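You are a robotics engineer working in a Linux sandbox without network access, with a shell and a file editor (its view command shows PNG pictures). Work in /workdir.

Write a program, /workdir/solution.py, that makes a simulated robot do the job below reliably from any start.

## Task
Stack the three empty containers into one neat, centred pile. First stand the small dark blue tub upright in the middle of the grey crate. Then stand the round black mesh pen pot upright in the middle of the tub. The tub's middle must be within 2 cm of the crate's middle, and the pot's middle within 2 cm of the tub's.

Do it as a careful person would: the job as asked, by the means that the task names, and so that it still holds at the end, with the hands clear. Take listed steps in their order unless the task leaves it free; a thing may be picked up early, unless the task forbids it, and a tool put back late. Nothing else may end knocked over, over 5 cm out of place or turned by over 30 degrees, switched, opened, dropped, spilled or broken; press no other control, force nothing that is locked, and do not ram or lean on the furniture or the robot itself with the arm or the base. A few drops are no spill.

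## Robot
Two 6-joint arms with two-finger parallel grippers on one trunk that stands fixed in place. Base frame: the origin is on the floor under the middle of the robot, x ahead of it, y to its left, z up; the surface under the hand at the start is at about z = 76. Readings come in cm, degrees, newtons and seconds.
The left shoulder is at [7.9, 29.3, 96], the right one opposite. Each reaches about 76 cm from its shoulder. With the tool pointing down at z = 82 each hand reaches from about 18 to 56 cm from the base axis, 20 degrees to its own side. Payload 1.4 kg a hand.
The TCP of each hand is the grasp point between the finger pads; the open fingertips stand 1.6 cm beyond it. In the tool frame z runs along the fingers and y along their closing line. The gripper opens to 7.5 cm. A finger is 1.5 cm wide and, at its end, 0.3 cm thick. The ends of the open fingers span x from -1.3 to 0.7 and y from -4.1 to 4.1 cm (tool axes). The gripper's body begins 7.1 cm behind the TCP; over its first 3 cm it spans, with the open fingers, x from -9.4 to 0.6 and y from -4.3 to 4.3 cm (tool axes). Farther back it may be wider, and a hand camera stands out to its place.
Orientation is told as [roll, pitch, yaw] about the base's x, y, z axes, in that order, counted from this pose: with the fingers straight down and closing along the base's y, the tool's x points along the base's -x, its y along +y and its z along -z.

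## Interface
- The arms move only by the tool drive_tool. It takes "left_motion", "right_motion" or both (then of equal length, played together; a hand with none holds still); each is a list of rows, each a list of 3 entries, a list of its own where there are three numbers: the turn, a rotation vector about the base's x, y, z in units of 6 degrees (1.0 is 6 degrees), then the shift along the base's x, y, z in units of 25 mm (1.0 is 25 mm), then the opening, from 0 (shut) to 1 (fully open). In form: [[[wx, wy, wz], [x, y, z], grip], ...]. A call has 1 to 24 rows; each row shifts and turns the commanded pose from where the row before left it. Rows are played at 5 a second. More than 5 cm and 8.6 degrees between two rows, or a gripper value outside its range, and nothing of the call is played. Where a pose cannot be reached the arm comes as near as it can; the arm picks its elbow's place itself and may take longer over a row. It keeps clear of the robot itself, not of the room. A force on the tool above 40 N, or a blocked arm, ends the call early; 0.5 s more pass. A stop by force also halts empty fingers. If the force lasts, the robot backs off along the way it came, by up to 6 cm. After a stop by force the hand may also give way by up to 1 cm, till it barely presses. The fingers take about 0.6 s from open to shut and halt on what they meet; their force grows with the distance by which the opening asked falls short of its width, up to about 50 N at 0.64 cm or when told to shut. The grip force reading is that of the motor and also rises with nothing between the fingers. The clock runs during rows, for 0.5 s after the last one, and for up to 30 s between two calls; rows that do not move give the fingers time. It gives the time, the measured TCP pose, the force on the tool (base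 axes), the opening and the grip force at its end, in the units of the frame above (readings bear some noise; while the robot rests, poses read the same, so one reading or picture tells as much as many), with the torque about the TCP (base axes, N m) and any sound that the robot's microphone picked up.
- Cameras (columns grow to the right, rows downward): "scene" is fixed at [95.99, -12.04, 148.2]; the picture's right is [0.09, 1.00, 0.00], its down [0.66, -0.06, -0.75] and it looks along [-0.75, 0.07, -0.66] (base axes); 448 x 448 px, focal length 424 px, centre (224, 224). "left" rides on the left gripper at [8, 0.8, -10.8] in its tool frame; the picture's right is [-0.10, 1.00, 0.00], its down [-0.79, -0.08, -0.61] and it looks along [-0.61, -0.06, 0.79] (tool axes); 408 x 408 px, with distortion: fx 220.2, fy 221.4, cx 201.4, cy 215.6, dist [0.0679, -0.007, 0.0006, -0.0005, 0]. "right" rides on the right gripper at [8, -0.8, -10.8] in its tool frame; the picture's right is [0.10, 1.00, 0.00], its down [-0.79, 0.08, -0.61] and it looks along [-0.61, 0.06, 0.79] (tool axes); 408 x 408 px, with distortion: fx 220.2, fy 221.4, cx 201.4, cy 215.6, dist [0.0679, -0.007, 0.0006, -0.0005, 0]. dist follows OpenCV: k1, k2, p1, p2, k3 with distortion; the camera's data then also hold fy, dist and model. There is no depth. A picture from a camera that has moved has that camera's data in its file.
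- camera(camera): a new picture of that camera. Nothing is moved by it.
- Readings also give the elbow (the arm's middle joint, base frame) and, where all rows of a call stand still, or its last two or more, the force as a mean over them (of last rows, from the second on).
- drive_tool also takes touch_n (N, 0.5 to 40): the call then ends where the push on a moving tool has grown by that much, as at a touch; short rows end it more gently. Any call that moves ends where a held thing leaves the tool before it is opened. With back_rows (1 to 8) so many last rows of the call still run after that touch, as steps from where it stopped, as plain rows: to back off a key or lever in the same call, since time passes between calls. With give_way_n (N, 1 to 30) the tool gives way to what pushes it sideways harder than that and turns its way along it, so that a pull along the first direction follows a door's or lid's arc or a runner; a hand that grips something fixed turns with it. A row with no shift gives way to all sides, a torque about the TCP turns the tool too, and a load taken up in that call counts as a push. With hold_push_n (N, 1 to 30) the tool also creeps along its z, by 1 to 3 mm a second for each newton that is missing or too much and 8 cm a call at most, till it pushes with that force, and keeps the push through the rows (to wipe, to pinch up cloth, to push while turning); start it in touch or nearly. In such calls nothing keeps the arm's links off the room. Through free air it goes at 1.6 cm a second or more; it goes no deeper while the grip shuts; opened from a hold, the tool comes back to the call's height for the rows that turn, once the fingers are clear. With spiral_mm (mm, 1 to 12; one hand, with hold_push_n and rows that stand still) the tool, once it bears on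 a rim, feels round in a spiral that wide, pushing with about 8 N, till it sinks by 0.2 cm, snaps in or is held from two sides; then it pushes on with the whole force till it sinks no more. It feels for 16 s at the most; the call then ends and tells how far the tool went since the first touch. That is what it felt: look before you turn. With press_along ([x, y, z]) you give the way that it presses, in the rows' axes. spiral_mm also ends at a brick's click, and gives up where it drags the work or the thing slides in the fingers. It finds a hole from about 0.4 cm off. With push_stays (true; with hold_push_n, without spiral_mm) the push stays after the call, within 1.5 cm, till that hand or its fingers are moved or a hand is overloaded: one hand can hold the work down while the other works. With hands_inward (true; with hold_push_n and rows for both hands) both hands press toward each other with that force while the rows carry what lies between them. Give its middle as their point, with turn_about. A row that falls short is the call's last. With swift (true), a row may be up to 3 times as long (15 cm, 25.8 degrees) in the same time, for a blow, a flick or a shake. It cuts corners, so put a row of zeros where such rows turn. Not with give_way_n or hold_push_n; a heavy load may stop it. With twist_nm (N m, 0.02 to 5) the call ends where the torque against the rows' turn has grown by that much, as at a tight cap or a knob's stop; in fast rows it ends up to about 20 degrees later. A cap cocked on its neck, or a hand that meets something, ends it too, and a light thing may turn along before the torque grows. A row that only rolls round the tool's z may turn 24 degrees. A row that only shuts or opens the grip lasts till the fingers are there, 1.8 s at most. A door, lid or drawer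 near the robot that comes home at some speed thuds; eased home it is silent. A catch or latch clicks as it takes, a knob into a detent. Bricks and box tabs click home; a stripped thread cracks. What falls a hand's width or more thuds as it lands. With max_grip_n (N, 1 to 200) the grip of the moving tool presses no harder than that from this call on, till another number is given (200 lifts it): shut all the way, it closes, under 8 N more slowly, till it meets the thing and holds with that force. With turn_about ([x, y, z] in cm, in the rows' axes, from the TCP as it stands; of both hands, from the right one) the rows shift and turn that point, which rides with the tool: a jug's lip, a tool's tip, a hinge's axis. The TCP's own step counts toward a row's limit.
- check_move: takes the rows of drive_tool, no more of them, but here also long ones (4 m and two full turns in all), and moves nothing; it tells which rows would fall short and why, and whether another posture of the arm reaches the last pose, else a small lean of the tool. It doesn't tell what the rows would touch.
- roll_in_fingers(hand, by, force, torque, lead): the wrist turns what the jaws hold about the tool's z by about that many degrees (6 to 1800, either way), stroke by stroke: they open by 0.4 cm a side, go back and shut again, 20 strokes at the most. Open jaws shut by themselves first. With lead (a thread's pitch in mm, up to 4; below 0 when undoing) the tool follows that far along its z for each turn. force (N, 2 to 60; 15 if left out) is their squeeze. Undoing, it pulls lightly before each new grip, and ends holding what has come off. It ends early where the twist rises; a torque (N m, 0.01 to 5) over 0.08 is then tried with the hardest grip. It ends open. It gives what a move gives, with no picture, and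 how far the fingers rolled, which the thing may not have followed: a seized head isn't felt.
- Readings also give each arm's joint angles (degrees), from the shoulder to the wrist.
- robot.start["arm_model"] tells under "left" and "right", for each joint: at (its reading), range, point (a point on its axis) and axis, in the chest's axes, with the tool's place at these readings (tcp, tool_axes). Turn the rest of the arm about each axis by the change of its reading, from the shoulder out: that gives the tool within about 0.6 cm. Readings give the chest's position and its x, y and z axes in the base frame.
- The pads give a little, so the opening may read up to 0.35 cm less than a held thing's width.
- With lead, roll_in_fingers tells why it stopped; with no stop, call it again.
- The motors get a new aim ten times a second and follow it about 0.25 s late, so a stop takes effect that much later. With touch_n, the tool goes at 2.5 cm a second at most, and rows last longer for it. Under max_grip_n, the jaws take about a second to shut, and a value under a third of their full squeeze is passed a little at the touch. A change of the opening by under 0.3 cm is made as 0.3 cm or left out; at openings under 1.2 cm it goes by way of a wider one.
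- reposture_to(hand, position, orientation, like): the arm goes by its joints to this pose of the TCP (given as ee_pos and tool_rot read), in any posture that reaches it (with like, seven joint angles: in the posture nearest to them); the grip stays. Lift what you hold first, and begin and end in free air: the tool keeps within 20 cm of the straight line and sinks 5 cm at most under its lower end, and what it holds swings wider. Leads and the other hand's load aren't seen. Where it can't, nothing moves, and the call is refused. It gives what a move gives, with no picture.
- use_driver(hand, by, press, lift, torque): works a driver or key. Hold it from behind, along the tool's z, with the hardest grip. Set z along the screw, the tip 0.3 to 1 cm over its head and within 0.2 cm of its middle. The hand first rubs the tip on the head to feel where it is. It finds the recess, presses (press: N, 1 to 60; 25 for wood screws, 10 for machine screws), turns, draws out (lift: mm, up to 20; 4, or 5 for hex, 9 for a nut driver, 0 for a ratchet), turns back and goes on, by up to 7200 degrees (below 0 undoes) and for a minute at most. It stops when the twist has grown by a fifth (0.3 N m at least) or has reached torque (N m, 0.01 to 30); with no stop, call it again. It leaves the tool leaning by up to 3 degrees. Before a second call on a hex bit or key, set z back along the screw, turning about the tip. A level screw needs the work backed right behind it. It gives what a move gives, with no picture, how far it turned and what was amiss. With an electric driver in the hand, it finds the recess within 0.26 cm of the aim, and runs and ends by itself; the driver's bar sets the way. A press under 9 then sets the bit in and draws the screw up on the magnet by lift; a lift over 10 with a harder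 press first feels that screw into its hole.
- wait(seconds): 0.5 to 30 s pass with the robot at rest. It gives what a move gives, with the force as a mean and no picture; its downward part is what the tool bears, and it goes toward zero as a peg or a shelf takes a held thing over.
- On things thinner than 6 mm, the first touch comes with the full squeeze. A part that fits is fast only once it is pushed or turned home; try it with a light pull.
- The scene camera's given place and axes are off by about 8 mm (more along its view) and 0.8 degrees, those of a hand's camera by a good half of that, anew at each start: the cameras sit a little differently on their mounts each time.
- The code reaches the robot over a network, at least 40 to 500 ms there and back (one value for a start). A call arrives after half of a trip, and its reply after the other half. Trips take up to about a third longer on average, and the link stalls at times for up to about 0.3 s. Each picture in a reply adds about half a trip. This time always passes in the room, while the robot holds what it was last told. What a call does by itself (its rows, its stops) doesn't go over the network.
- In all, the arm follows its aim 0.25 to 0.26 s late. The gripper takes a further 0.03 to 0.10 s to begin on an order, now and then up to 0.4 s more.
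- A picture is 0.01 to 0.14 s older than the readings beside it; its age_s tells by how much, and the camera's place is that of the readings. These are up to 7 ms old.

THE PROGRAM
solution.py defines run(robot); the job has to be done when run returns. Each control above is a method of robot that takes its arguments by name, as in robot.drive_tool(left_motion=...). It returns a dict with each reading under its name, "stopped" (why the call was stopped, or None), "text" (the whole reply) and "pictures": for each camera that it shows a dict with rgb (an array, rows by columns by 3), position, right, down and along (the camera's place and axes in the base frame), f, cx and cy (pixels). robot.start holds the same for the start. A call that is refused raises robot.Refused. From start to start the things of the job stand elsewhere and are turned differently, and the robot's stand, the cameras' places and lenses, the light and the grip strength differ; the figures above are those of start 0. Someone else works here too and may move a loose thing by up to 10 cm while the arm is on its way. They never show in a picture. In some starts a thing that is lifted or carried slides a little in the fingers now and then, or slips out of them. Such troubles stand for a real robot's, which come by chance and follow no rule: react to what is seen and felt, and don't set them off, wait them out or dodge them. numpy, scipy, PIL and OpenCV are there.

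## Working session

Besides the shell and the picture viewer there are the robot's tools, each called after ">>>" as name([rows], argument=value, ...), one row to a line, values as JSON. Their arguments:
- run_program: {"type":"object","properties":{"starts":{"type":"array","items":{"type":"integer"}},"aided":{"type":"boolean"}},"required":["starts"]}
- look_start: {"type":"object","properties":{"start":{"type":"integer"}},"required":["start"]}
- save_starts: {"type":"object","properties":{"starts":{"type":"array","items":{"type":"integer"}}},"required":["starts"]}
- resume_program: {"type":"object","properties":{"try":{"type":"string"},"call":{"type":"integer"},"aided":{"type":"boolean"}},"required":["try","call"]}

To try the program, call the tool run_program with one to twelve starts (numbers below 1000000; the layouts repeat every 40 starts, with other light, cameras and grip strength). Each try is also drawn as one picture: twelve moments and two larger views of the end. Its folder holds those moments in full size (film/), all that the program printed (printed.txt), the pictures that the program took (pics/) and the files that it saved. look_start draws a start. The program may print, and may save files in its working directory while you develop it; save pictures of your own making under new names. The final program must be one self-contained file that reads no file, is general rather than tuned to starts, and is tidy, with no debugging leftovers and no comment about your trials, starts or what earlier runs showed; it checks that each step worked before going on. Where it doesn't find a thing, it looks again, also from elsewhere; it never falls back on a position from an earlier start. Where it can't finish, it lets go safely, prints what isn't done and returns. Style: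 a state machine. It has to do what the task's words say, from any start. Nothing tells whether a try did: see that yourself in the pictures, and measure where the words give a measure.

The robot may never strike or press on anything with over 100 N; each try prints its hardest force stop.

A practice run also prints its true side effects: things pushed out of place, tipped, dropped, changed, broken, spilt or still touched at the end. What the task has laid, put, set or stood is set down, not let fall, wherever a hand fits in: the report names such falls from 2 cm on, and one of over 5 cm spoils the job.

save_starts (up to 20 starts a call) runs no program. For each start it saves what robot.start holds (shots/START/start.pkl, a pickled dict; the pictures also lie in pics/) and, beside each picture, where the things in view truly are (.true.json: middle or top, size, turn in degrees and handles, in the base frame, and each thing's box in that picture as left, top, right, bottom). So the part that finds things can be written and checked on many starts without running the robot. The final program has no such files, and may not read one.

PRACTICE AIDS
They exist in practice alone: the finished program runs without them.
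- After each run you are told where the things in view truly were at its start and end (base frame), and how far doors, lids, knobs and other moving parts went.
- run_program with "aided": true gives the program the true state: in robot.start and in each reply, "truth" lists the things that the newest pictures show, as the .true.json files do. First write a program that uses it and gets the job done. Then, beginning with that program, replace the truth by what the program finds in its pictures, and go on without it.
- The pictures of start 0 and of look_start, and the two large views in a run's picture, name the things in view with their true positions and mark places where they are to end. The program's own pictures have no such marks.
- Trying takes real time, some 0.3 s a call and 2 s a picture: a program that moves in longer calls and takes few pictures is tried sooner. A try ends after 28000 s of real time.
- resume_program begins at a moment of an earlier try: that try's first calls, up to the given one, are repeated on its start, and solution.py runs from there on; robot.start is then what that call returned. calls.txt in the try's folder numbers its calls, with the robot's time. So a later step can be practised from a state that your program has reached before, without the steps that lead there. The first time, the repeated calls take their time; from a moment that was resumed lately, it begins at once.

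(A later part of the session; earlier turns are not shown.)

```bash
cd /workdir && cat src/a_geom.py src/b_arm.py
```

```text
"""Stands the tub in the middle of the crate, then the pen pot in the middle of the tub.

Models of the containers are fitted to the edges in the pictures of the scene and hand cameras; the same fit
tells where a hand truly is and how a held thing sits in it. A container is carried by a pinch on its wall,
along a path planned round the others. The state machine at the end looks after each step whether it worked.
"""

import contextlib
import itertools
from collections import namedtuple

import cv2
import numpy as np
from scipy.optimize import minimize
from scipy.spatial.transform import Rotation

# ------------------------------------------------------------------ geometry (cm, degrees)

TABLE_Z = 76.0
SIDES = ("left", "right")
TOOL_DOWN = np.diag([-1.0, 1.0, -1.0])


def frame(position=(0, 0, 0), axes=np.eye(3)):
    """4 x 4 poses from positions and rotation matrices; leading axes broadcast."""
    position, axes = np.asarray(position, float), np.asarray(axes, float)
    pose = np.zeros(np.broadcast_shapes(position.shape[:-1], axes.shape[:-2]) + (4, 4))
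    pose[..., :3, :3], pose[..., :3, 3], pose[..., 3, 3] = axes, position, 1
    return pose


def turn(axis, degrees):
    """Poses that turn about one of the axes x, y, z."""
    i = "xyz".index(axis)
    j, k = (i + 1) % 3, (i + 2) % 3
    angle = np.radians(degrees)
    pose = frame(np.zeros(np.shape(angle) + (3,)))
    pose[..., j, j] = pose[..., k, k] = np.cos(angle)
    pose[..., k, j], pose[..., j, k] = np.sin(angle), -np.sin(angle)
    return pose


def moved(pose, points):
    return points @ np.swapaxes(pose[..., :3, :3], -1, -2) + pose[..., None, :3, 3]


def placed(pose, balls):
    return np.c_[moved(pose, balls[:, :3]), balls[:, 3]]


def raised(pose, height):
    return frame((0, 0, height)) @ pose


def standing(x, y, z, yaw):
    return frame((x, y, z)) @ turn("z", yaw)


def is_fallen(pose):
    return pose[2, 2] < np.cos(np.radians(10))


def is_lying(pose):
    return pose[2, 2] < np.cos(np.radians(80))


def yaw_of(pose):
    return np.degrees(np.arctan2(pose[1, 0], pose[0, 0]))


def gap_between(a, b):
    """Shift and turn (a rotation vector) that lead from pose a to pose b, in base axes."""
    return b[:3, 3] - a[:3, 3], Rotation.from_matrix(b[:3, :3] @ a[:3, :3].T).as_rotvec(degrees=True)


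def tool_pose(coords):
    """Tool poses from x, y, z, roll, pitch, yaw as the robot tells them."""
    c = np.asarray(coords, float)
    return frame(c[..., :3]) @ turn("z", c[..., 5]) @ turn("y", c[..., 4]) @ turn("x", c[..., 3]) @ frame(axes=TOOL_DOWN)


def tool_coords(pose):
    return np.r_[pose[:3, 3], Rotation.from_matrix(pose[:3, :3] @ TOOL_DOWN).as_euler("xyz", degrees=True)]


def outline(half_x, half_y, radius, z, step):
    """Points round a level rounded rectangle, and their outward normals."""
    points, normals = [], []
    for quarter, (out, along) in enumerate([(half_x, half_y), (half_y, half_x)] * 2):
        axes = turn("z", 90 * quarter)[:3, :3]
        count = round(2 * (along - radius) / step)
        for i in range(count):
            points.append(axes @ (out, ((2 * i + 1) / count - 1) * (along - radius), z))
            normals.append(axes[:, 0])
        count = round(np.pi / 2 * radius / step)
        for i in range(count):
            normal = turn("z", 90 * (i + 0.5) / count)[:3, 0]
            points.append(axes @ ((out - radius, along - radius, z) + radius * normal))
            normals.append(axes @ normal)
    return np.array(points), np.array(normals)


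# ------------------------------------------------------------------ the containers

# How an edge looks: weights of the steps, from outside to inside, in brightness, in brightness
# either way, in colour away from the table's orange, and in colour toward blue.
LIGHT_GREY = (1.0, 0.0, 1.0, -1.0)
DARK_GREY = (-0.35, 0.6, 1.2, -2.0)
DARK_BLUE = (-0.25, 0.25, 1.1, 1.4)
LIT = (1.0, 0.0, 0.0, 0.0)


def edges(points, outward, look, tangents=None):
    """Rows of point, outward direction, tangent and look. Edges are level unless tangents are given."""
    tangents = np.cross(outward, (0, 0, 1)) if tangents is None else tangents
    return np.hstack([np.broadcast_to(part, (len(points), np.shape(part)[-1])) for part in (points, outward, tangents, look)])


class Container:
    """An open container. Its frame lies under the middle of its foot, x along its length."""

    yaws = range(0, 180, 3)
    least_support = 0.47  # the share of its edges that a picture must confirm

    def __init__(self, name, length, width, height, corner, taper, wall, floor):
        self.name, self.half, self.height = name, np.array([length, width]) / 2, height
        self.corner, self.taper, self.wall, self.floor = corner, taper, wall, floor
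        levels = [self.ring(z, step=2.5)[0] for z in np.linspace(0, height, 4)]
        self.balls = np.c_[np.vstack(levels), np.zeros(sum(map(len, levels)))]
        self.fine_rim = self.ring(height, step=0.15)

    def ring(self, z, inset=0.0, step=1.0):
        inset += self.taper * (1 - z / self.height)
        return outline(*(self.half - inset), self.corner - inset, z, step)

    def beside_wall(self, points):
        """Level distance of points in its frame from the wall's middle, below 0 inside."""
        x = np.abs(points[..., 0]) - (self.half[0] - self.corner)
        y = np.abs(points[..., 1]) - (self.half[1] - self.corner)
        outside = np.hypot(np.maximum(x, 0), np.maximum(y, 0)) + np.minimum(np.maximum(x, y), 0) - self.corner
        return outside + self.wall / 2 + self.taper * np.clip(1 - points[..., 2] / self.height, 0, 1)

    def distance(self, points):
        """Distance of points in its frame from its walls, below 0 within them."""
        side, above = np.abs(self.beside_wall(points)) - self.wall / 2, points[..., 2] - self.height
        return np.hypot(np.maximum(side, 0), np.maximum(above, 0)) + np.minimum(np.maximum(side, above), 0)

    def middle(self, pose):
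        return pose[..., :3, 3] + pose[..., :3, 2] * self.height / 2

    def surrounds(self, pose, point):
        return self.beside_wall(moved(np.linalg.inv(pose), point[None]))[0] < 0

    def same_place(self, a, b, within=1.2):
        twist = (yaw_of(a) - yaw_of(b) + 90) % 180 - 90 if len(self.yaws) > 1 else 0
        apart = np.linalg.norm((a - b)[:3] @ [(0, 0), (0, 0), (0, self.height), (1, 1)], axis=0)
        return apart.max() < within and abs(twist) < 4 * within

    def faces(self, eye, points, normals):
        """Whether the wall's outer face at these points is turned toward the eye."""
        return ((eye - points) * (normals - (0, 0, self.taper / self.height))).sum(-1) > 0

    def flanks(self, eye, look):
        """The two upright edges of its silhouette."""
        points, normals = self.fine_rim
        front = self.faces(eye, points, normals)
        flanks = [np.zeros((0, 13))]
        for i in np.nonzero(front != np.roll(front, 1))[0]:
            down = -self.taper * normals[i] - (0, 0, self.height)
            shares = np.linspace(0.12, 0.88, int(self.height))[:, None]
            flanks.append(edges(points[i] + shares * down, normals[i], look, down / np.linalg.norm(down)))
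        return np.vstack(flanks)

    def hides(self, eye, points):
        """Which of the points in its frame lie behind its walls or under its floor."""
        rays = eye - points
        first, last = (np.clip((z - points[:, 2]) / np.maximum(rays[:, 2], 1e-3), 0, 1) for z in (0, self.height))
        side = self.beside_wall(points + np.linspace(first, last, 10)[..., None] * rays)
        meets, leaves = side.min(0) < self.wall / 2 - 0.1, side.max(0) > -self.wall / 2 - 0.1
        return meets & (leaves | (points[:, 2] < 0.1)) & (last > 0.002)


class Crate(Container):
    least_support = 0.38

    def __init__(self):
        super().__init__("crate", 40.0, 30.0, 17.0, corner=2.0, taper=0.0, wall=1.0, floor=1.2)
        inner, normals = self.ring(self.height, self.wall, 1.2)
        hole, sides = outline(1.25, 1.25, 0, self.floor, 1.25)
        grid = [(4.256 * (i - 3.5), 4.82 * (j - 2), 0) for i in range(8) for j in range(5)]
        self.rings = [edges(*self.ring(self.height, 0, 1.2), LIGHT_GREY), edges(inner, -normals, LIT),
                      np.vstack([edges(hole + place, -sides, LIGHT_GREY) for place in grid])]
        self.foot = edges(*self.ring(0, 0.4, 1.2), LIGHT_GREY)

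    def edges(self, eye):
        outer, inner, holes = self.rings
        shown = [holes[~self.hides(eye, holes[:, :3])], self.flanks(eye, LIGHT_GREY),
                 self.foot[self.faces(eye, self.foot[:, :3], self.foot[:, 3:6])]]
        return np.vstack(shown + [outer, inner] * int(eye[2] > self.height + 2))


class Tub(Container):
    def __init__(self):
        super().__init__("tub", 21.5, 12.7, 9.1, corner=2.0, taper=0.82, wall=0.25, floor=0.3)
        self.rings = [edges(*self.ring(z, 0, 0.5), DARK_BLUE) for z in (self.height, 0)]

    def edges(self, eye):
        rim, foot = self.rings
        near = self.faces(eye, rim[:, :3], rim[:, 3:6])
        return np.vstack([rim[~near], edges(rim[near, :3], rim[near, 3:6], LIT), self.flanks(eye, DARK_BLUE),
                          foot[self.faces(eye, foot[:, :3], foot[:, 3:6])]])


class Pot(Container):
    yaws = [0]
    least_support_in_crate = 0.41  # its edges show less against the other containers than against the table

    def __init__(self):
        super().__init__("pot", 8.0, 8.0, 9.8, corner=4.0, taper=0.0, wall=0.35, floor=0.3)
        inner, normals = self.ring(9.5, 0.5, 0.4)
        self.rings = [edges(*self.ring(9.5, -0.15, 0.4), DARK_GREY), edges(inner, -normals, DARK_GREY),
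                      edges(*self.ring(0.5, -0.1, 0.4), DARK_GREY)]
        # The wire bands at its rim and foot: middle line, half section, and which of their two outlines show.
        self.bands = [(self.ring(9.5, 0.18, 0.4), np.array([0.17, 0.17, 0.36]), (1, -1)),
                      (self.ring(0.52, 0.18, 0.4), np.array([0.18, 0.18, 0.54]), (1,))]

    def toppled(self, bearing, tilt=90):
        """Its pose with its middle over the origin and its lowest point at 0, tilted that far toward that bearing."""
        level = self.half[0] * np.sin(np.radians(tilt)) + self.height / 2 * np.cos(np.radians(tilt))
        return standing(0, 0, level, bearing) @ turn("y", tilt) @ frame((0, 0, -self.height / 2))

    def edges(self, eye):
        shown = [self.flanks(eye, DARK_GREY)]
        for (points, normals), section, signs in self.bands:
            tangents = np.cross(normals, (0, 0, 1))
            across = np.cross(eye - points, tangents) * np.sign(eye[2] - points[:, 2:])
            across /= np.linalg.norm(across * section, axis=1, keepdims=True)
            shown += [edges(points + s * across * section**2, s * across, DARK_GREY, tangents) for s in signs]
        return np.vstack(shown)


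STACK = CRATE, TUB, POT = Crate(), Tub(), Pot()


# ------------------------------------------------------------------ the arms

FULL_OPENING = 7.5
ELBOW_SLACK = 0.8  # reach that is left unused: an arm that is nearly straight reads its friction as a great force


class Trouble(Exception):
    """A step did not go as it should."""


def hand_balls(opening):
    """Balls (x, y, z, radius) that fill a hand, in its tool frame. The fingertips come first."""
    tips = [(0.2, 1.2, 0.3), (-0.8, 1.2, 0.3), (0.1, -0.4, 0.6), (-1.4, -0.4, 0.6), (0, -2, 1), (-2.3, -2, 1)]
    roots = [(0, -4.5, 1.6), (-4.5, -4.5, 1.6), (0, -7, 2.3), (-4.5, -7, 2.3), (-8.8, -7, 2.3)]
    balls = [(x, s * (opening / 2 + thick - 0.45), z, 0.45) for x, z, thick in tips + roots for s in (-1, 1)]
    balls += [(x, y, -8.5, 1.1) for x in (-0.5, -4.4, -8.3) for y in (-3.4, 0, 3.4)]
    balls += [(-4.4, 0, z, 3.2) for z in (-11, -15, -19)] + [(-8.5, 0, -16.6, 3.5)]
    balls += [(x, 0, -12, 0.9) for x in (0.5, 2.5, 4.5, 6.5)] + [(8.9, y, -12, 1.8) for y in (-0.8, 0.8)]
    return np.array(balls)


TIP_BALLS = 12


class Fingers:
    """The fingers as the hand's own camera sees them, in the tool frame."""

    INNER = np.array([(0.55, 0, 1.47), (-0.73, 0, 1.37), (-2.23, 0, -0.5), (-4.12, 0, -3.5)])
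    OUTER = np.array([(0.55, 0.18, 1.47), (0.55, 0.42, 0), (0.55, 0.94, -2), (0.55, 2.04, -4.5)])
    ROOT = np.array([(0.55, 3.1, -6.6), (-6.3, 0, -7)])

    def __init__(self, opening):
        self.hulls, pieces = [], []
        for mirror in np.array([(1, 1, 1), (1, -1, 1)]):
            inner, outer, root = ((part + (0, opening / 2, 0)) * mirror for part in (self.INNER, self.OUTER, self.ROOT))
            self.hulls.append(np.c_[np.vstack([inner, outer, root]), np.full(10, 0.22)])
            for line, outward in ((inner, (0, -1, 0.3)), (outer, (0, 1, 0.3))):
                for a, b in zip(line, line[1:]):
                    length = np.linalg.norm(b - a)
                    points = np.linspace(a, b, int(4 * length) + 2)[1:-1]
                    pieces.append(edges(points, mirror * outward, DARK_GREY, (b - a) / length))
        self.rows = np.vstack(pieces)

    def edges(self, eye):
        return self.rows


class Arm:
    """One arm: its kinematics, its readings and how far they are off."""

    def __init__(self, robot, side):
        self.robot, self.side = robot, side
        model = robot.start["arm_model"][side]
        point, tool = np.array(model["point"]), frame(model["tcp"], np.transpose(model["tool_axes"]))
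        self.base = np.r_[point[0, :2], point[1, 2]] + robot.start["chest position"]
        self.shoulder_out = np.linalg.norm(point[1, :2] - point[0, :2])
        self.upper, self.fore = np.linalg.norm(point[3] - point[1]), np.linalg.norm(point[4] - point[3])
        wrist = point[6] + tool[:3, 2] * (tool[:3, 2] @ (point[5] - point[6]))
        self.neck = np.linalg.norm(wrist - point[4])
        self.wrist = moved(np.linalg.inv(tool), wrist[None])[0]
        self.pitch_limit, self.roll_limit = model["range"][4][1], model["range"][6][1]
        self.shift, self.twist = np.zeros(3), np.eye(3)
        self.mount = None  # the camera's pose in the tool frame
        self.travel = np.inf  # how far it has moved since its camera last told where it is
        self.command = self.read = self.reading(robot.start)
        self.grip, self.opening = 1.0, robot.start[side + "_width"]

    def reading(self, reply):
        return tool_pose(np.r_[reply[self.side + "_ee_pos"], reply[self.side + "_tool_rot"]])

    def note(self, reply):
        shift, rotation = gap_between(self.read, self.reading(reply))
        way = np.linalg.norm(np.r_[shift, 0.3 * rotation])
        self.read, self.opening = self.reading(reply), reply[self.side + "_width"]
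        self.travel, self.shift = self.travel + way, self.shift * np.exp(-way / 60)

    @property
    def pose(self):
        """Where the tool is believed to be."""
        return frame(self.read[:3, 3] + self.shift, self.read[:3, :3] @ self.twist)

    def believe(self, pose):
        self.travel = 0.0
        self.shift, self.twist = pose[:3, 3] - self.read[:3, 3], self.read[:3, :3].T @ pose[:3, :3]

    def as_read(self, poses):
        return frame(poses[..., :3, 3] - self.shift, poses[..., :3, :3] @ self.twist.T)

    def posture(self, poses):
        """For tool poses as read: the reach to spare (cm, or 3 degrees of a joint for each) and the joints' places."""
        wrist = moved(poses, self.wrist[None])[..., 0, :] - self.base
        radius = np.hypot(wrist[..., 0], wrist[..., 1])
        out, up = wrist * (1, 1, 0) / radius[..., None], np.array([0, 0, 1.0])
        pitch = np.arctan2((poses[..., :3, 2] * out).sum(-1), poses[..., 2, 2]) % (2 * np.pi)
        ahead = radius - self.shoulder_out - self.neck * np.sin(pitch)
        above = wrist[..., 2] - self.neck * np.cos(pitch)
        span = np.hypot(ahead, above)
        bend = np.arccos(np.clip((span**2 - self.upper**2 - self.fore**2) / (2 * self.upper * self.fore), -1, 1))
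        lean = np.arctan2(ahead, above) - np.arctan2(self.fore * np.sin(bend), self.upper + self.fore * np.cos(bend))
        wrist_pitch = np.degrees(pitch - lean - bend) - 13.8
        across = np.cos(pitch)[..., None] * out - np.sin(pitch)[..., None] * up
        roll = np.degrees(np.arctan2((poses[..., :3, 1] * across).sum(-1), (poses[..., :3, 0] * across).sum(-1)))
        aside = np.degrees(np.arcsin(np.clip((poses[..., :3, 2] * np.cross(out, up)).sum(-1), -1, 1)))
        spare = np.minimum.reduce([self.upper + self.fore - ELBOW_SLACK - span, radius - 17, span - 18, (75 - abs(aside)) / 3,
                                   (self.pitch_limit - abs(wrist_pitch)) / 3, (self.roll_limit - abs(roll)) / 3])
        shoulder = self.base + self.shoulder_out * out
        elbow = shoulder + self.upper * (np.sin(lean)[..., None] * out + np.cos(lean)[..., None] * up)
        return spare, (shoulder, elbow, shoulder + ahead[..., None] * out + above[..., None] * up)

    def spare_reach(self, poses):
        return self.posture(self.as_read(poses))[0]

    def link_balls(self, pose):
        """Balls round the upper arm and the forearm with the tool at that pose, in the base frame."""
        shoulder, elbow, end = self.posture(self.as_read(pose))[1]
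        places = np.vstack([np.linspace(shoulder - (0, 0, 5), elbow, 8), np.linspace(elbow, end, 7)])
        return np.c_[places, np.full(len(places), 4.8)]

    def eased(self, command):
        """The command, leaned outward about the TCP by as little as brings it well within reach."""
        x, y = command[:2, 3] - self.base[:2]
        bearing = np.degrees(np.arctan2(y, x))
        leans = turn("z", bearing) @ turn("y", -np.arange(13)) @ turn("z", -bearing)
        options = frame(command[:3, 3], leans[:, :3, :3] @ command[:3, :3])
        return options[np.minimum(self.posture(options)[0], 0).argmax()]

    def follow(self, poses, step=3.5):
        """Drives through the tool poses, at most step cm a row."""
        self.command_through(self.as_read(np.array(poses)), step)
        if not self.is_at(poses[-1], 3.5):
            raise Trouble(f"the {self.side} arm fell short")

    def nudge(self, goal, step=1.0, **options):
        """Adds what lies between the tool and a nearby goal to the command, and so keeps what makes up for the sag."""
        shift, rotation = gap_between(self.pose, goal)
        axes = Rotation.from_rotvec(rotation, degrees=True).as_matrix() @ self.command[:3, :3]
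        self.command_through([frame(self.command[:3, 3] + shift, axes)], step, **options)

    def is_at(self, goal, within):
        shift, rotation = gap_between(self.pose, goal)
        return np.linalg.norm(shift) < within and np.linalg.norm(rotation) < 5 * within

    def settle(self, goal, within=0.3):
        """Takes up what the soft joints leave between the tool and a nearby goal in free air."""
        if not self.is_at(goal, 6):
            raise Trouble(f"the {self.side} hand is not near where it should be")
        for _ in range(3):
            if not self.is_at(goal, within):
                self.nudge(goal)

    def command_through(self, commands, step, **options):
        rows = []
        for command in map(self.eased, commands):
            shift, rotation = gap_between(self.command, command)
            count = int(max(1, np.ceil(np.linalg.norm(shift) / step), np.ceil(np.linalg.norm(rotation) / 7)))
            rows += [[(rotation / count / 6).tolist(), (shift / count / 2.5).tolist(), self.grip]] * count
            self.command = command
        for first in range(0, len(rows), 24):
            if not self.play(rows[first:first + 24], **options):
                break

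    def drag(self, goal):
        """Presses lightly on what is under the fingers, takes it along to the goal, opens and lifts off it."""
        press = {"hold_push_n": 4, "press_along": [0, 0, -1]}
        try:
            self.play([[[0, 0, 0], [0, 0, 0], self.grip]] * 8, **press)
            for _ in range(2):
                self.nudge(raised(goal, self.pose[2, 3] - goal[2, 3]), step=0.8, **press)
        finally:
            self.set_opening(FULL_OPENING)
            self.play([[[0, 0, 0], [0, 0, 1], self.grip]] * 4)
            self.command = self.read

    def set_opening(self, opening):
        if self.grip != opening / FULL_OPENING:
            self.grip = opening / FULL_OPENING
            self.play([[[0, 0, 0], [0, 0, 0], self.grip]] * 3)

    def pinches_wall(self):
        return self.grip == 0 and 0.1 < self.opening < 1.6

    def play(self, rows, **options):
        """Plays rows and tells whether all of them were within reach."""
        try:
            reply = self.robot.drive_tool(**{self.side + "_motion": rows}, **options)
        except self.robot.Refused as refusal:
            self.command = self.read
            raise Trouble(f"the {self.side} arm refused a move: {refusal}") from refusal
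        self.note(reply)
        reached = "out of reach" not in reply["text"]
        if reply["stopped"] or not reached:
            self.command = self.read
        if reply["stopped"]:
            raise Trouble(f"the {self.side} arm {reply['stopped']}")
        return reached
```

```bash
cd /workdir && cat src/c_plan.py src/d_see.py
```

```text
# ------------------------------------------------------------------ planning

STRADDLE = 3.6  # opening with which the fingers go down on both sides of a wall
LET_GO = 2.2  # opening with which they leave it
SADDLE = 6.9  # opening with which they rest on the sides of the lying pot
SLIDE_ROOM = 3.0  # extra room under a carried thing, should it slide in the fingers


def clearances(poses, balls, obstacles):
    """The room that each ball has at each tool pose."""
    return obstacles(moved(poses, balls[:, :3])) - balls[:, 3]


def plan_path(arm, goal, balls, obstacles):
    """A smooth path of tool poses to the goal that keeps clear and in reach."""
    ends = np.array([tool_coords(arm.pose), tool_coords(goal)])
    scale = np.array([1, 1, 1, 2.5, 2.5, 5])

    def margins(coords):
        poses = tool_pose(coords)
        return clearances(poses, balls, obstacles), arm.spare_reach(poses)

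    def spread(corners, spacing):
        lengths = np.r_[0, np.cumsum(np.linalg.norm(np.diff(corners / scale, axis=0), axis=1) + 1e-6)]
        stops = np.linspace(0, lengths[-1], int(lengths[-1] / spacing) + 3)
        return np.transpose([np.interp(stops, lengths, column) for column in corners.T])

    def least_margin(path):
        room, spare = margins(spread(path, 0.4))
        return min(room.min(), spare.min() + 0.5)

    def cost(flat):
        inner = flat.reshape(-1, 6)
        nudges = np.vstack([np.zeros(6), 1e-3 * np.eye(6)])
        room, spare = margins((inner + nudges[:, None]) * scale)
        risk = 4 * (np.maximum(3.5 - room, 0) ** 4).sum(-1) ** 0.75 + 6 * np.maximum(2.5 - spare, 0) ** 2
        steps = np.diff(np.vstack([ends[0] / scale, inner, ends[1] / scale]), axis=0)
        slope = 2 * (steps[:-1] - steps[1:]) * 2 + (risk[1:] - risk[0]).T / 1e-3
        return 2 * (steps**2).sum() + risk[0].sum(), slope.ravel()

    room, spare = margins(ends)
    at_start, at_goal = np.minimum(room.min(-1), spare + 0.5)
    at_ends = min(at_start, at_goal, 3.0)
    best, best_margin = spread(ends, 2.5), least_margin(ends)
    lowest = (moved(tool_pose(ends), balls[:, :3])[..., 2] - balls[:, 3]).min(-1)
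    top = TABLE_Z + CRATE.height
    for height in (0, top + 3, top + 7) if best_margin < 2.7 else ():
        over = ends + np.maximum(height - lowest, 0)[:, None] * np.eye(6)[2]
        first = spread(np.array([ends[0], over[0], over[1], ends[1]]), 2.0)
        if margins(spread(first, 0.4))[0].min() < min(at_ends, 0.5) - 0.2 and height < top + 7:
            continue
        found = minimize(cost, (first[1:-1] / scale).ravel(), jac=True, method="L-BFGS-B", options={"maxiter": 80})
        path = np.vstack([ends[0], found.x.reshape(-1, 6) * scale, ends[1]])
        if least_margin(path) > best_margin - 0.1:
            best, best_margin = path, least_margin(path)
            if best_margin > at_ends - 0.3:
                break
    if best_margin < min(0.2, at_start - 0.3):
        raise Trouble(f"no clear way for the {arm.side} arm")
    return tool_pose(best[1:])


def wall_grips(thing, fallen):
    """Tool poses in the thing's frame that pinch its wall, and how poor a grip each is.

    A deep grip outlasts a slide, and one at the middle of a wall does not let the weight swing the thing.
    A fallen pot is also taken by grips that slant far from its axis, as deep as its round wall lets them go."""
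    if thing is POT:
        spots = [(bearing, thing.half[0] - 0.2, 0, 0) for bearing in range(0, 360, 10)]
    else:
        spots = [(bearing, thing.half[1], along, 0.4 * abs(along)) for bearing in (0, 180) for along in (-4, -2, -1, 0, 1, 2, 4)]
        spots += [(bearing, thing.half[0], 0, 0.7) for bearing in (90, 270)]
    if fallen:
        slants = [(min(2.2 + 0.06 * tilt, 2.6, 4 - 0.052 * tilt), tilt, 0.02 * abs(tilt - 20)) for tilt in range(-20, 71, 5)]
    else:
        slants = [(depth, tilt, cost + 0.006 * abs(tilt - 20))
                  for depth, cost in {2.6: 0, 1.9: 0.35, 1.2: 1.0}.items() for tilt in range(0, 46, 5)]
    pinches = []
    for depth, tilt, cost in slants:
        hand = turn("y", -tilt) @ frame(axes=TOOL_DOWN)
        sides = [moved(hand, side) for side in (Fingers.INNER[1:], Fingers.OUTER)]
        middle = np.mean([np.interp(0.7 * depth, side[:, 2], side[:, 0]) for side in sides])
        pinches += [(turn("z", facing) @ frame((-middle, 0, -depth)) @ hand, cost) for facing in (0, 180)]
    draft = turn("x", -np.degrees(np.arctan2(thing.taper, thing.height)))
    walls = [(turn("z", bearing) @ frame((along, out - thing.wall / 2, thing.height)) @ draft, cost)
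             for bearing, out, along, cost in spots]
    pairs = list(itertools.product(walls, pinches))
    return np.array([wall[0] @ pinch[0] for wall, pinch in pairs]), np.array([wall[1] + pinch[1] for wall, pinch in pairs])


def before_rim(thing, place, grip, height):
    """The tool pose of the grip, drawn back out of the thing's mouth: up to that height over its rim, or along the fingers."""
    if is_fallen(place):
        return place @ grip @ frame((0, 0, -height - 2))
    return place @ raised(grip, thing.height + height - grip[2, 3])


def working_margins(arm, poses, opening, obstacles):
    """For tool poses at a wall: the least room or reach to spare, there and on the way up from there."""
    balls, margins = hand_balls(opening), np.full(len(poses), 3.0)
    allowance = 0.8 * (np.arange(len(balls)) < TIP_BALLS)
    for height in (0, 3, 6):
        margins = np.minimum(margins, arm.spare_reach(raised(poses, height)) + 0.25 * height)
        usable = margins > 0
        room = (clearances(raised(poses[usable], height), balls, obstacles) + allowance).min(-1)
        margins[usable] = np.minimum(margins[usable], room)
    return margins


Transfer = namedtuple("Transfer", "merit margin arm thing grip base spot")


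def plan_transfer(world, thing, base, spots):
    """The best arm, grip and spot to carry the thing to. Spots are (pose, cost), in the frame of a base container if given."""
    place = world.places[thing]
    grips, costs = wall_grips(thing, is_fallen(place))
    camera_room = clearances(grips, hand_balls(STRADDLE)[-6:], thing.distance).min(-1) + 1
    options = []
    for arm in world.arms.values():
        obstacles, picks = world.obstacles(arm, leave_out=thing, other_parked=True), place @ grips
        at_pick = np.minimum(working_margins(arm, picks, STRADDLE, obstacles), camera_room)
        if is_fallen(place):
            at_pick = np.minimum(at_pick, working_margins(arm, before_rim(thing, place, grips, 5), STRADDLE, obstacles))
        usable = np.nonzero(at_pick >= min(at_pick.max(), 0.3))[0]
        for spot, cost in spots:
            drops = world.places.get(base, np.eye(4)) @ spot @ grips[usable]
            margins = np.minimum(at_pick[usable], working_margins(arm, drops, LET_GO, obstacles))
            swing = np.linalg.norm(drops[:, :3, :3] - picks[usable, :3, :3], axis=(1, 2))
            merits = np.minimum(margins, 2.2) + 0.2 * margins - costs[usable] - cost - 0.1 * swing
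            best = merits.argmax()
            options.append(Transfer(merits[best], margins[best], arm, thing, grips[usable[best]], base, spot))
    return max(options, key=lambda option: option.merit, default=None)


def table_spots(world, thing, home, yaws=(0,)):
    """Bare spots on the table near the thing's home, clear of the other containers and no nearer to the robot than they."""
    rims = {other: moved(place, other.balls[:, :3]) for other, place in {**world.places, thing: home}.items()}
    nearest = min(rim[:, 0].min() for rim in rims.values())
    spots = []
    for x, y in itertools.product((-5, -2.5, 0, 2.5), (-6, -3, 0, 3, 6)):
        spot, points = frame((x, y, 0)) @ home, rims[thing] + (x, y, 0)
        room = min(other.beside_wall(moved(np.linalg.inv(place), points)).min()
                   for other, place in world.places.items() if other is not thing)
        if room > 3 and points[:, 0].min() >= nearest and (x == y == 0 or world.bare_table(thing, spot)):
            spots += [(spot @ turn("z", yaw), 0.03 * np.hypot(x, y)) for yaw in yaws]
    return spots


def plan_drag(world, spots):
    """The arm, and the first and last pose of its open fingers astride the lying pot's body, for dragging the pot
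    round on the table so that it can be stood on one of the spots. None if no way is clear."""
    place, shares = world.places[POT], np.linspace(0, 1, 8)
    middle, bearing = POT.middle(place), np.degrees(np.arctan2(place[1, 2], place[0, 2]))
    goals = [middle] + [np.r_[spot[:2, 3], middle[2]] for spot, _ in spots[::len(spots) // 4 + 1]]
    saddles = [(standing(*middle, bearing + facing) @ turn("x", roll) @ tool_pose([0, 0, 3.2, 0, -lean, 0]),
                0.01 * lean + 0.04 * abs(roll)) for facing in (0, 180) for roll in (-15, 0, 15) for lean in (0, 15, 30, 45)]
    best, to_beat = None, -np.inf
    for goal, swing in itertools.product(goals, range(-90, 91, 30)):
        motions = frame(middle + shares[:, None] * (goal - middle)) @ turn("z", shares * swing) @ frame(-middle)
        world.places[POT] = motions[-1] @ place
        merit = plan_transfer(world, POT, None, spots).merit - 0.004 * abs(swing) - 0.02 * np.linalg.norm(goal - middle)
        world.places[POT] = place
        for arm, (saddle, cost) in itertools.product(world.arms.values(), saddles):
            obstacles, poses = world.obstacles(arm, leave_out=POT, other_parked=True), motions @ saddle
            points = moved(motions @ place, POT.balls[:, :3]) * (1, 1, 0) + (0, 0, middle[2])
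            margin = min(working_margins(arm, poses, SADDLE, obstacles).min(), obstacles(points).min() + 1, 1.5)
            if margin > 0.3 and merit + margin - cost > to_beat:
                best, to_beat = (arm, poses[0], poses[-1]), merit + margin - cost
    return best


def release_pose(arm, thing, hold, rest, obstacles):
    """The tool pose that stands the held thing at rest. It turns or leans a little where the hand needs the room."""
    yaws, yaw_cost = (np.arange(-60, 61, 5), 0.004) if thing is POT else (np.arange(-15, 16, 3), 0.1)
    yaws, leans = (grid.ravel() for grid in np.meshgrid(yaws, np.arange(-24, 25, 2)))
    poses = rest @ turn("z", yaws) @ np.linalg.inv(hold) @ turn("y", leans)
    margins = working_margins(arm, poses, LET_GO, obstacles)
    return poses[(np.minimum(margins, 1.0) - yaw_cost * abs(yaws) - 0.07 * abs(leans)).argmax()]


def lookout(arm, point):
    """A tool pose high above the table from which the hand's camera has the point in view."""
    offset = point[:2] - arm.base[:2]
    distance, yaw = np.linalg.norm(offset), np.degrees(np.arctan2(offset[1], offset[0]))
    poses = tool_pose([[*(arm.base[:2] + radius / distance * offset), 106, 0, -18, yaw]
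                       for radius in np.linspace(max(distance - 7, 22), 22, 30)])
    return poses[np.argmax(arm.spare_reach(poses) > 2)]


def parking(arm):
    return tool_pose([28, 1.07 * arm.base[1], 107, 0, -18, 0])


# ------------------------------------------------------------------ seeing

BLURS = 0.7 * 2.0 ** np.arange(4)


class Picture:
    """A camera's picture as three maps (brightness, lack of orange, blueness), each at several blurs."""

    def __init__(self, camera, data):
        self.camera, self.size = camera, np.array(data["rgb"].shape[1::-1])
        axes = Rotation.from_matrix(np.transpose([data["right"], data["down"], data["along"]])).as_matrix()
        self.told = frame(data["position"], axes)
        self.focal = np.array([data["f"], data.get("fy", data["f"])])
        self.centre, self.lens = np.array([data["cx"], data["cy"]]) - 0.5, data.get("dist", np.zeros(5))
        colour = np.vstack([cv2.GaussianBlur(data["rgb"].astype(np.float32), (0, 0), blur) for blur in BLURS]) + 10
        hue = colour[..., 2] - 1.08 * colour[..., 0]
        self.maps = np.dstack([colour.mean(-1), np.minimum(hue, 0), np.maximum(hue, 0)])
        self.covered = np.zeros(data["rgb"].shape[:2], np.uint8)

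    def pixels(self, pose, points):
        """Where base points show with the camera at this pose; far outside if they lie behind it."""
        local = (points - pose[:3, 3]) @ pose[:3, :3]
        x, y = (local[..., i] / np.maximum(local[..., 2], 1e-3) for i in (0, 1))
        k1, k2, p1, p2, k3 = self.lens
        r2 = np.minimum(x * x + y * y, 3)
        gain = 1 + r2 * (k1 + r2 * (k2 + r2 * k3)) + 2 * (p1 * np.clip(y, -2, 2) + p2 * np.clip(x, -2, 2))
        return np.stack([x * gain + p2 * r2, y * gain + p1 * r2], -1) * self.focal + self.centre

    def shows(self, pixels):
        inside = ((pixels > 2) & (pixels < self.size - 3)).all(-1)
        column, row = np.moveaxis(np.clip(pixels, 0, self.size - 1).astype(int), -1, 0)
        return inside & (self.covered[row, column] == 0)

    def sample(self, pixels, spacing):
        """The maps at a grid of pixels, blurred to suit the spacing between them."""
        level = np.clip(np.round(np.log2(np.maximum(spacing, 0.1) / 1.1)), 0, len(BLURS) - 1)
        where = np.clip(pixels, 0, self.size - 1) + level[..., None] * (0, self.size[1])
        return cv2.remap(self.maps, where.astype(np.float32), None, cv2.INTER_LINEAR)

    def grain(self, blur):
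        """How clearly edges run near each pixel, as complex numbers whose angle is twice that of their direction."""
        maps = self.maps[:self.size[1]]
        down, right = np.gradient(maps, axis=(0, 1))
        grain = ((down - 1j * right) ** 2).sum(-1) / maps[..., 0] ** 2
        grain *= (1 - self.covered) / (abs(grain) + 0.06**2)
        return cv2.GaussianBlur(np.dstack([grain.real, grain.imag]), (0, 0), blur) @ (1, 1j)

    def cover(self, pose, balls):
        """Marks what a convex part of the robot, given as balls, may hide."""
        balls = balls[(balls[:, :3] - pose[:3, 3]) @ pose[:3, 2] > balls[:, 3] + 1]
        if len(balls):
            circle = turn("z", np.arange(0, 360, 45))[:, :3, 0] @ pose[:3, :3].T
            points = self.pixels(pose, balls[:, None, :3] + balls[:, None, 3:] * circle).reshape(-1, 2)
            cv2.fillConvexPoly(self.covered, cv2.convexHull(np.clip(points, -3000, 3000).astype(np.int32)), 1)


class Freedom:
    """A way in which some bodies may be off together: shifts and turns about a pivot, and their usual sizes."""

    def __init__(self, bodies, pivot, shift, rotation):
        self.bodies, self.pivot = bodies, pivot
        self.spread = np.r_[np.broadcast_to(shift, 3), np.radians(np.broadcast_to(rotation, 3))]

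    def motion(self, amounts):
        step = amounts * self.spread
        return self.pivot @ frame(step[:3], cv2.Rodrigues(step[3:])[0]) @ np.linalg.inv(self.pivot)

    def slopes(self, points, gradients):
        """How a quantity with these gradients at these points changes with the six amounts."""
        axes, levers = self.pivot[:3, :3], points - self.pivot[:3, 3]
        return np.hstack([gradients @ axes, np.cross(levers, gradients) @ axes]) * self.spread


def visible_edges(picture, poses, shape):
    """The shape's edges, in its own frame, that the picture should show."""
    eye = poses[picture.camera][:3, 3]
    rows = shape.edges(moved(np.linalg.inv(poses[shape]), eye[None])[0])
    points = moved(poses[shape], rows[:, :3])
    shown = picture.shows(picture.pixels(poses[picture.camera], points))
    for other in (CRATE, TUB):
        if other in poses and other is not shape:
            back = np.linalg.inv(poses[other])
            shown[shown] = ~other.hides(moved(back, eye[None])[0], moved(back, points[shown]))
    return rows[shown]


def match_edges(picture, poses, shape, rows, freedoms, doubt):
    """Seeks each edge point across its edge. Gives slopes and misses in units of the search's width, and supports."""
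    camera, axes = poses[picture.camera], poses[shape][:3, :3]
    points, outward, tangents = moved(poses[shape], rows[:, :3]), rows[:, 3:6] @ axes.T, rows[:, 6:9] @ axes.T
    at = picture.pixels(camera, points)
    flow = (picture.pixels(camera, points + 0.01 * np.eye(3)[:, None]) - at) / 0.01
    along = np.einsum("knp,nk->np", flow, tangents)
    length = np.linalg.norm(along, axis=1) + 1e-6
    across = along[:, ::-1] * (1, -1) / length[:, None]
    across *= np.sign(np.einsum("knp,nk,np->n", flow, outward, across))[:, None]
    gradients = np.einsum("knp,np->nk", flow, across)
    slopes = np.hstack([((shape in f.bodies) - (picture.camera in f.bodies)) * f.slopes(points, gradients) for f in freedoms])
    width = np.sqrt(1 + 0.06**2 * (gradients**2).sum(1) + doubt**2 * (slopes**2).sum(1))
    spacing = np.maximum(width / 3, 0.8)
    offsets = np.arange(-10, 11) * spacing[:, None]
    line = at[:, None] + offsets[..., None] * across[:, None]
    reach = along * (np.clip(0.35 * length, 1.5, 6) / length)[:, None]
    profile = sum(picture.sample(line + k * reach[:, None], spacing[:, None]) for k in (-1, -0.5, 0, 0.5, 1)) / 5
    step, look = profile[:, :-2] - profile[:, 2:], rows[:, None, 9:]
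    response = np.maximum((step * look[..., [0, 2, 3]]).sum(-1) + abs(step[..., 0]) * look[..., 1], 0)
    before, peak, after = response[:, :-2], response[:, 1:-1], response[:, 2:]
    between = 0.5 * (after - before) / np.maximum(2 * peak - before - after, 1e-6)
    miss = (offsets[:, 2:-2] + np.clip(between, -0.5, 0.5) * spacing[:, None]) / width[:, None]
    strength = peak**2 / (peak**2 + (0.12 * profile[:, 2:-2, 0]) ** 2)
    odds = ((peak >= before) & (peak > after)) * strength * np.exp(-0.5 * miss**2)
    total = odds.sum(1) + 1e-9
    weight = np.sqrt(total / (total + 0.15))
    return slopes * (weight / width)[:, None], weight * (odds * miss).sum(1) / total, odds.max(1)


class Fit:
    """Poses of cameras and shapes that bring the shapes' edges onto those in the pictures.

    The search across the edges narrows round by round, from a share (doubt) of what the freedoms allow."""

    def __init__(self, pictures, shapes, poses, freedoms, start, doubt):
        amounts = np.ravel([start.get(name, np.zeros(6)) for name in freedoms])
        doubts = [doubt * 0.62**i for i in range(9) if doubt * 0.62**i > 0.03] + [0, 0]
        for index, doubt in enumerate(doubts):
            self.poses, self.amounts = dict(poses), dict(zip(freedoms, amounts.reshape(-1, 6)))
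            for name, freedom in freedoms.items():
                motion = freedom.motion(self.amounts[name])
                self.poses.update({body: motion @ self.poses[body] for body in freedom.bodies})
            if index % 3 == 0:
                self.rows = {(picture, shape): visible_edges(picture, self.poses, shape)
                             for picture in pictures for shape in shapes}
            stiffness, pull, self.support = np.eye(len(amounts)), -amounts, {}
            for (picture, shape), rows in self.rows.items():
                if len(rows):
                    slopes, misses, support = match_edges(picture, self.poses, shape, rows, freedoms.values(), doubt)
                    stiffness += 0.25 * slopes.T @ slopes
                    pull += 0.25 * slopes.T @ misses
                    self.support[picture, shape] = support
            amounts = amounts + np.linalg.solve(stiffness, pull)
        self.score = sum((support - 0.3).sum() for support in self.support.values()) - 0.5 * amounts @ amounts

    def shares(self, shape):
        """For each picture that has enough of the shape in view, the share of its edges that it confirms."""
        return [support.mean() for (_, other), support in self.support.items() if other is shape and len(support) >= 25]

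    def shows(self, shape):
        in_crate = shape is POT and CRATE in self.poses and CRATE.surrounds(self.poses[CRATE], self.poses[POT][:3, 3])
        return max(self.shares(shape), default=0) > (POT.least_support_in_crate if in_crate else shape.least_support)


def throws(name, count):
    """Scattered amounts for a freedom, to start fits from."""
    return [{name: amounts} for amounts in np.random.default_rng(0).normal(size=(count, 6))]


def best_fit(pictures, shapes, poses, freedoms, start, changes):
    """The best of several fits: from the given start, then from the best so far with each of the changes in turn."""
    def fit(amounts, doubt):
        return Fit(pictures, shapes, poses, freedoms, amounts, doubt)

    best = max(fit(start, 0.9), fit(start, 0.2), key=lambda found: found.score)
    for change in changes:
        best = max(best, fit({**best.amounts, **change}, 0.6), key=lambda found: found.score)
    return fit(best.amounts, 0.1)


def likely_places(picture, camera, thing, centre, span):
    """Places within span of the centre, and level with it, where the standing thing suits the picture best."""
    z, cell = centre[2], 0.25 if thing is POT else 0.5
    radius = int(np.hypot(*thing.half) / cell) + 2
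    ticks = np.arange(-int(span / cell) - radius, int(span / cell) + radius + 1) * cell
    grid = np.dstack(np.meshgrid(centre[0] + ticks, centre[1] + ticks))
    scores = np.zeros((len(thing.yaws),) + grid.shape[:2], np.float32)
    for ring in thing.rings:
        pixels = picture.pixels(camera, np.dstack([grid, np.full(grid.shape[:2], z + ring[0, 2])]))
        spacing = np.linalg.norm(np.gradient(pixels, axis=0), axis=-1)
        maps = picture.sample(pixels, 0.7 * spacing)
        slope = np.array(np.gradient(maps @ ring[0, [9, 11, 12]])) / maps[..., 0] * picture.shows(pixels)
        slope = (slope / np.sqrt((slope**2).sum(0) + 0.08**2)).astype(np.float32)
        for score, yaw in zip(scores, thing.yaws):
            flat = turn("z", yaw)[:2, :2].T
            column, row = np.round(ring[:, :2] @ flat / cell).astype(int).T + radius
            for part, normals in zip(slope[::-1], (ring[:, 3:5] @ flat).T):
                kernel = np.zeros((2 * radius + 1,) * 2, np.float32)
                np.add.at(kernel, (row, column), -normals)
                score += cv2.filter2D(part, -1, kernel, borderType=cv2.BORDER_CONSTANT)
    apart = np.linalg.norm(grid - centre[:2], axis=-1)
    top, places = np.where(apart <= span, scores.max(0), -np.inf), []
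    for _ in range(5 if thing is CRATE else 3):
        peak = np.unravel_index(top.argmax(), top.shape)
        if top[peak] > 0:
            places.append(standing(*grid[peak], z, thing.yaws[scores[:, peak[0], peak[1]].argmax()]))
            top[np.linalg.norm(grid - grid[peak], axis=-1) < 2] = -np.inf
    return places


def fallen_places(pictures, cameras, spots):
    """The poses of the pot, lying or leaning at one of the spots, in which its two bands suit the pictures best."""
    tilts = [POT.toppled(bearing, tilt) for tilt, stop, step in ((90, 180, 15), (68, 360, 15), (46, 360, 20), (24, 360, 30))
             for bearing in range(0, stop, step)]
    points, normals = (np.vstack(part) for part in zip(*(POT.ring(z, 0.1, 1.2) for z in (0.5, 9.5))))
    scores = np.zeros((len(tilts), len(spots)))
    for picture in pictures:
        camera = cameras[picture.camera]
        grain = picture.grain(0.35 * picture.focal[0] / np.linalg.norm(spots.mean(0) - camera[:3, 3]))
        seen = picture.shows(picture.pixels(camera, spots + (0, 0, POT.half[0])))
        for score, pose in zip(scores, tilts):
            at, on = (picture.pixels(camera, spots[seen, None] + moved(pose, points + step * np.cross(normals, (0, 0, 1))))
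                      for step in (0, 0.01))
            column, row = np.moveaxis(np.clip(at + 0.5, 0, picture.size - 1).astype(int), -1, 0)
            directions = np.exp(-2j * np.angle((on - at) @ (1, 1j)))
            bends = directions - directions.mean(-1, keepdims=True)  # a band seen edge-on is no better than any line
            score[seen] += (grain[row, column] * bends).real.mean(-1)
    places = []
    for _ in range(6):
        tilt, spot = np.unravel_index(scores.argmax(), scores.shape)
        places.append(frame(spots[spot]) @ tilts[tilt])
        alike = abs(np.array(tilts)[:, :3, 2] @ tilts[tilt][:3, 2]) > 0.8
        scores[np.ix_(alike, np.linalg.norm(spots - spots[spot], axis=1) < 3)] = -np.inf
    return places + [place @ frame((0, 0, POT.height)) @ turn("x", 180) for place in places if is_lying(place)]
```

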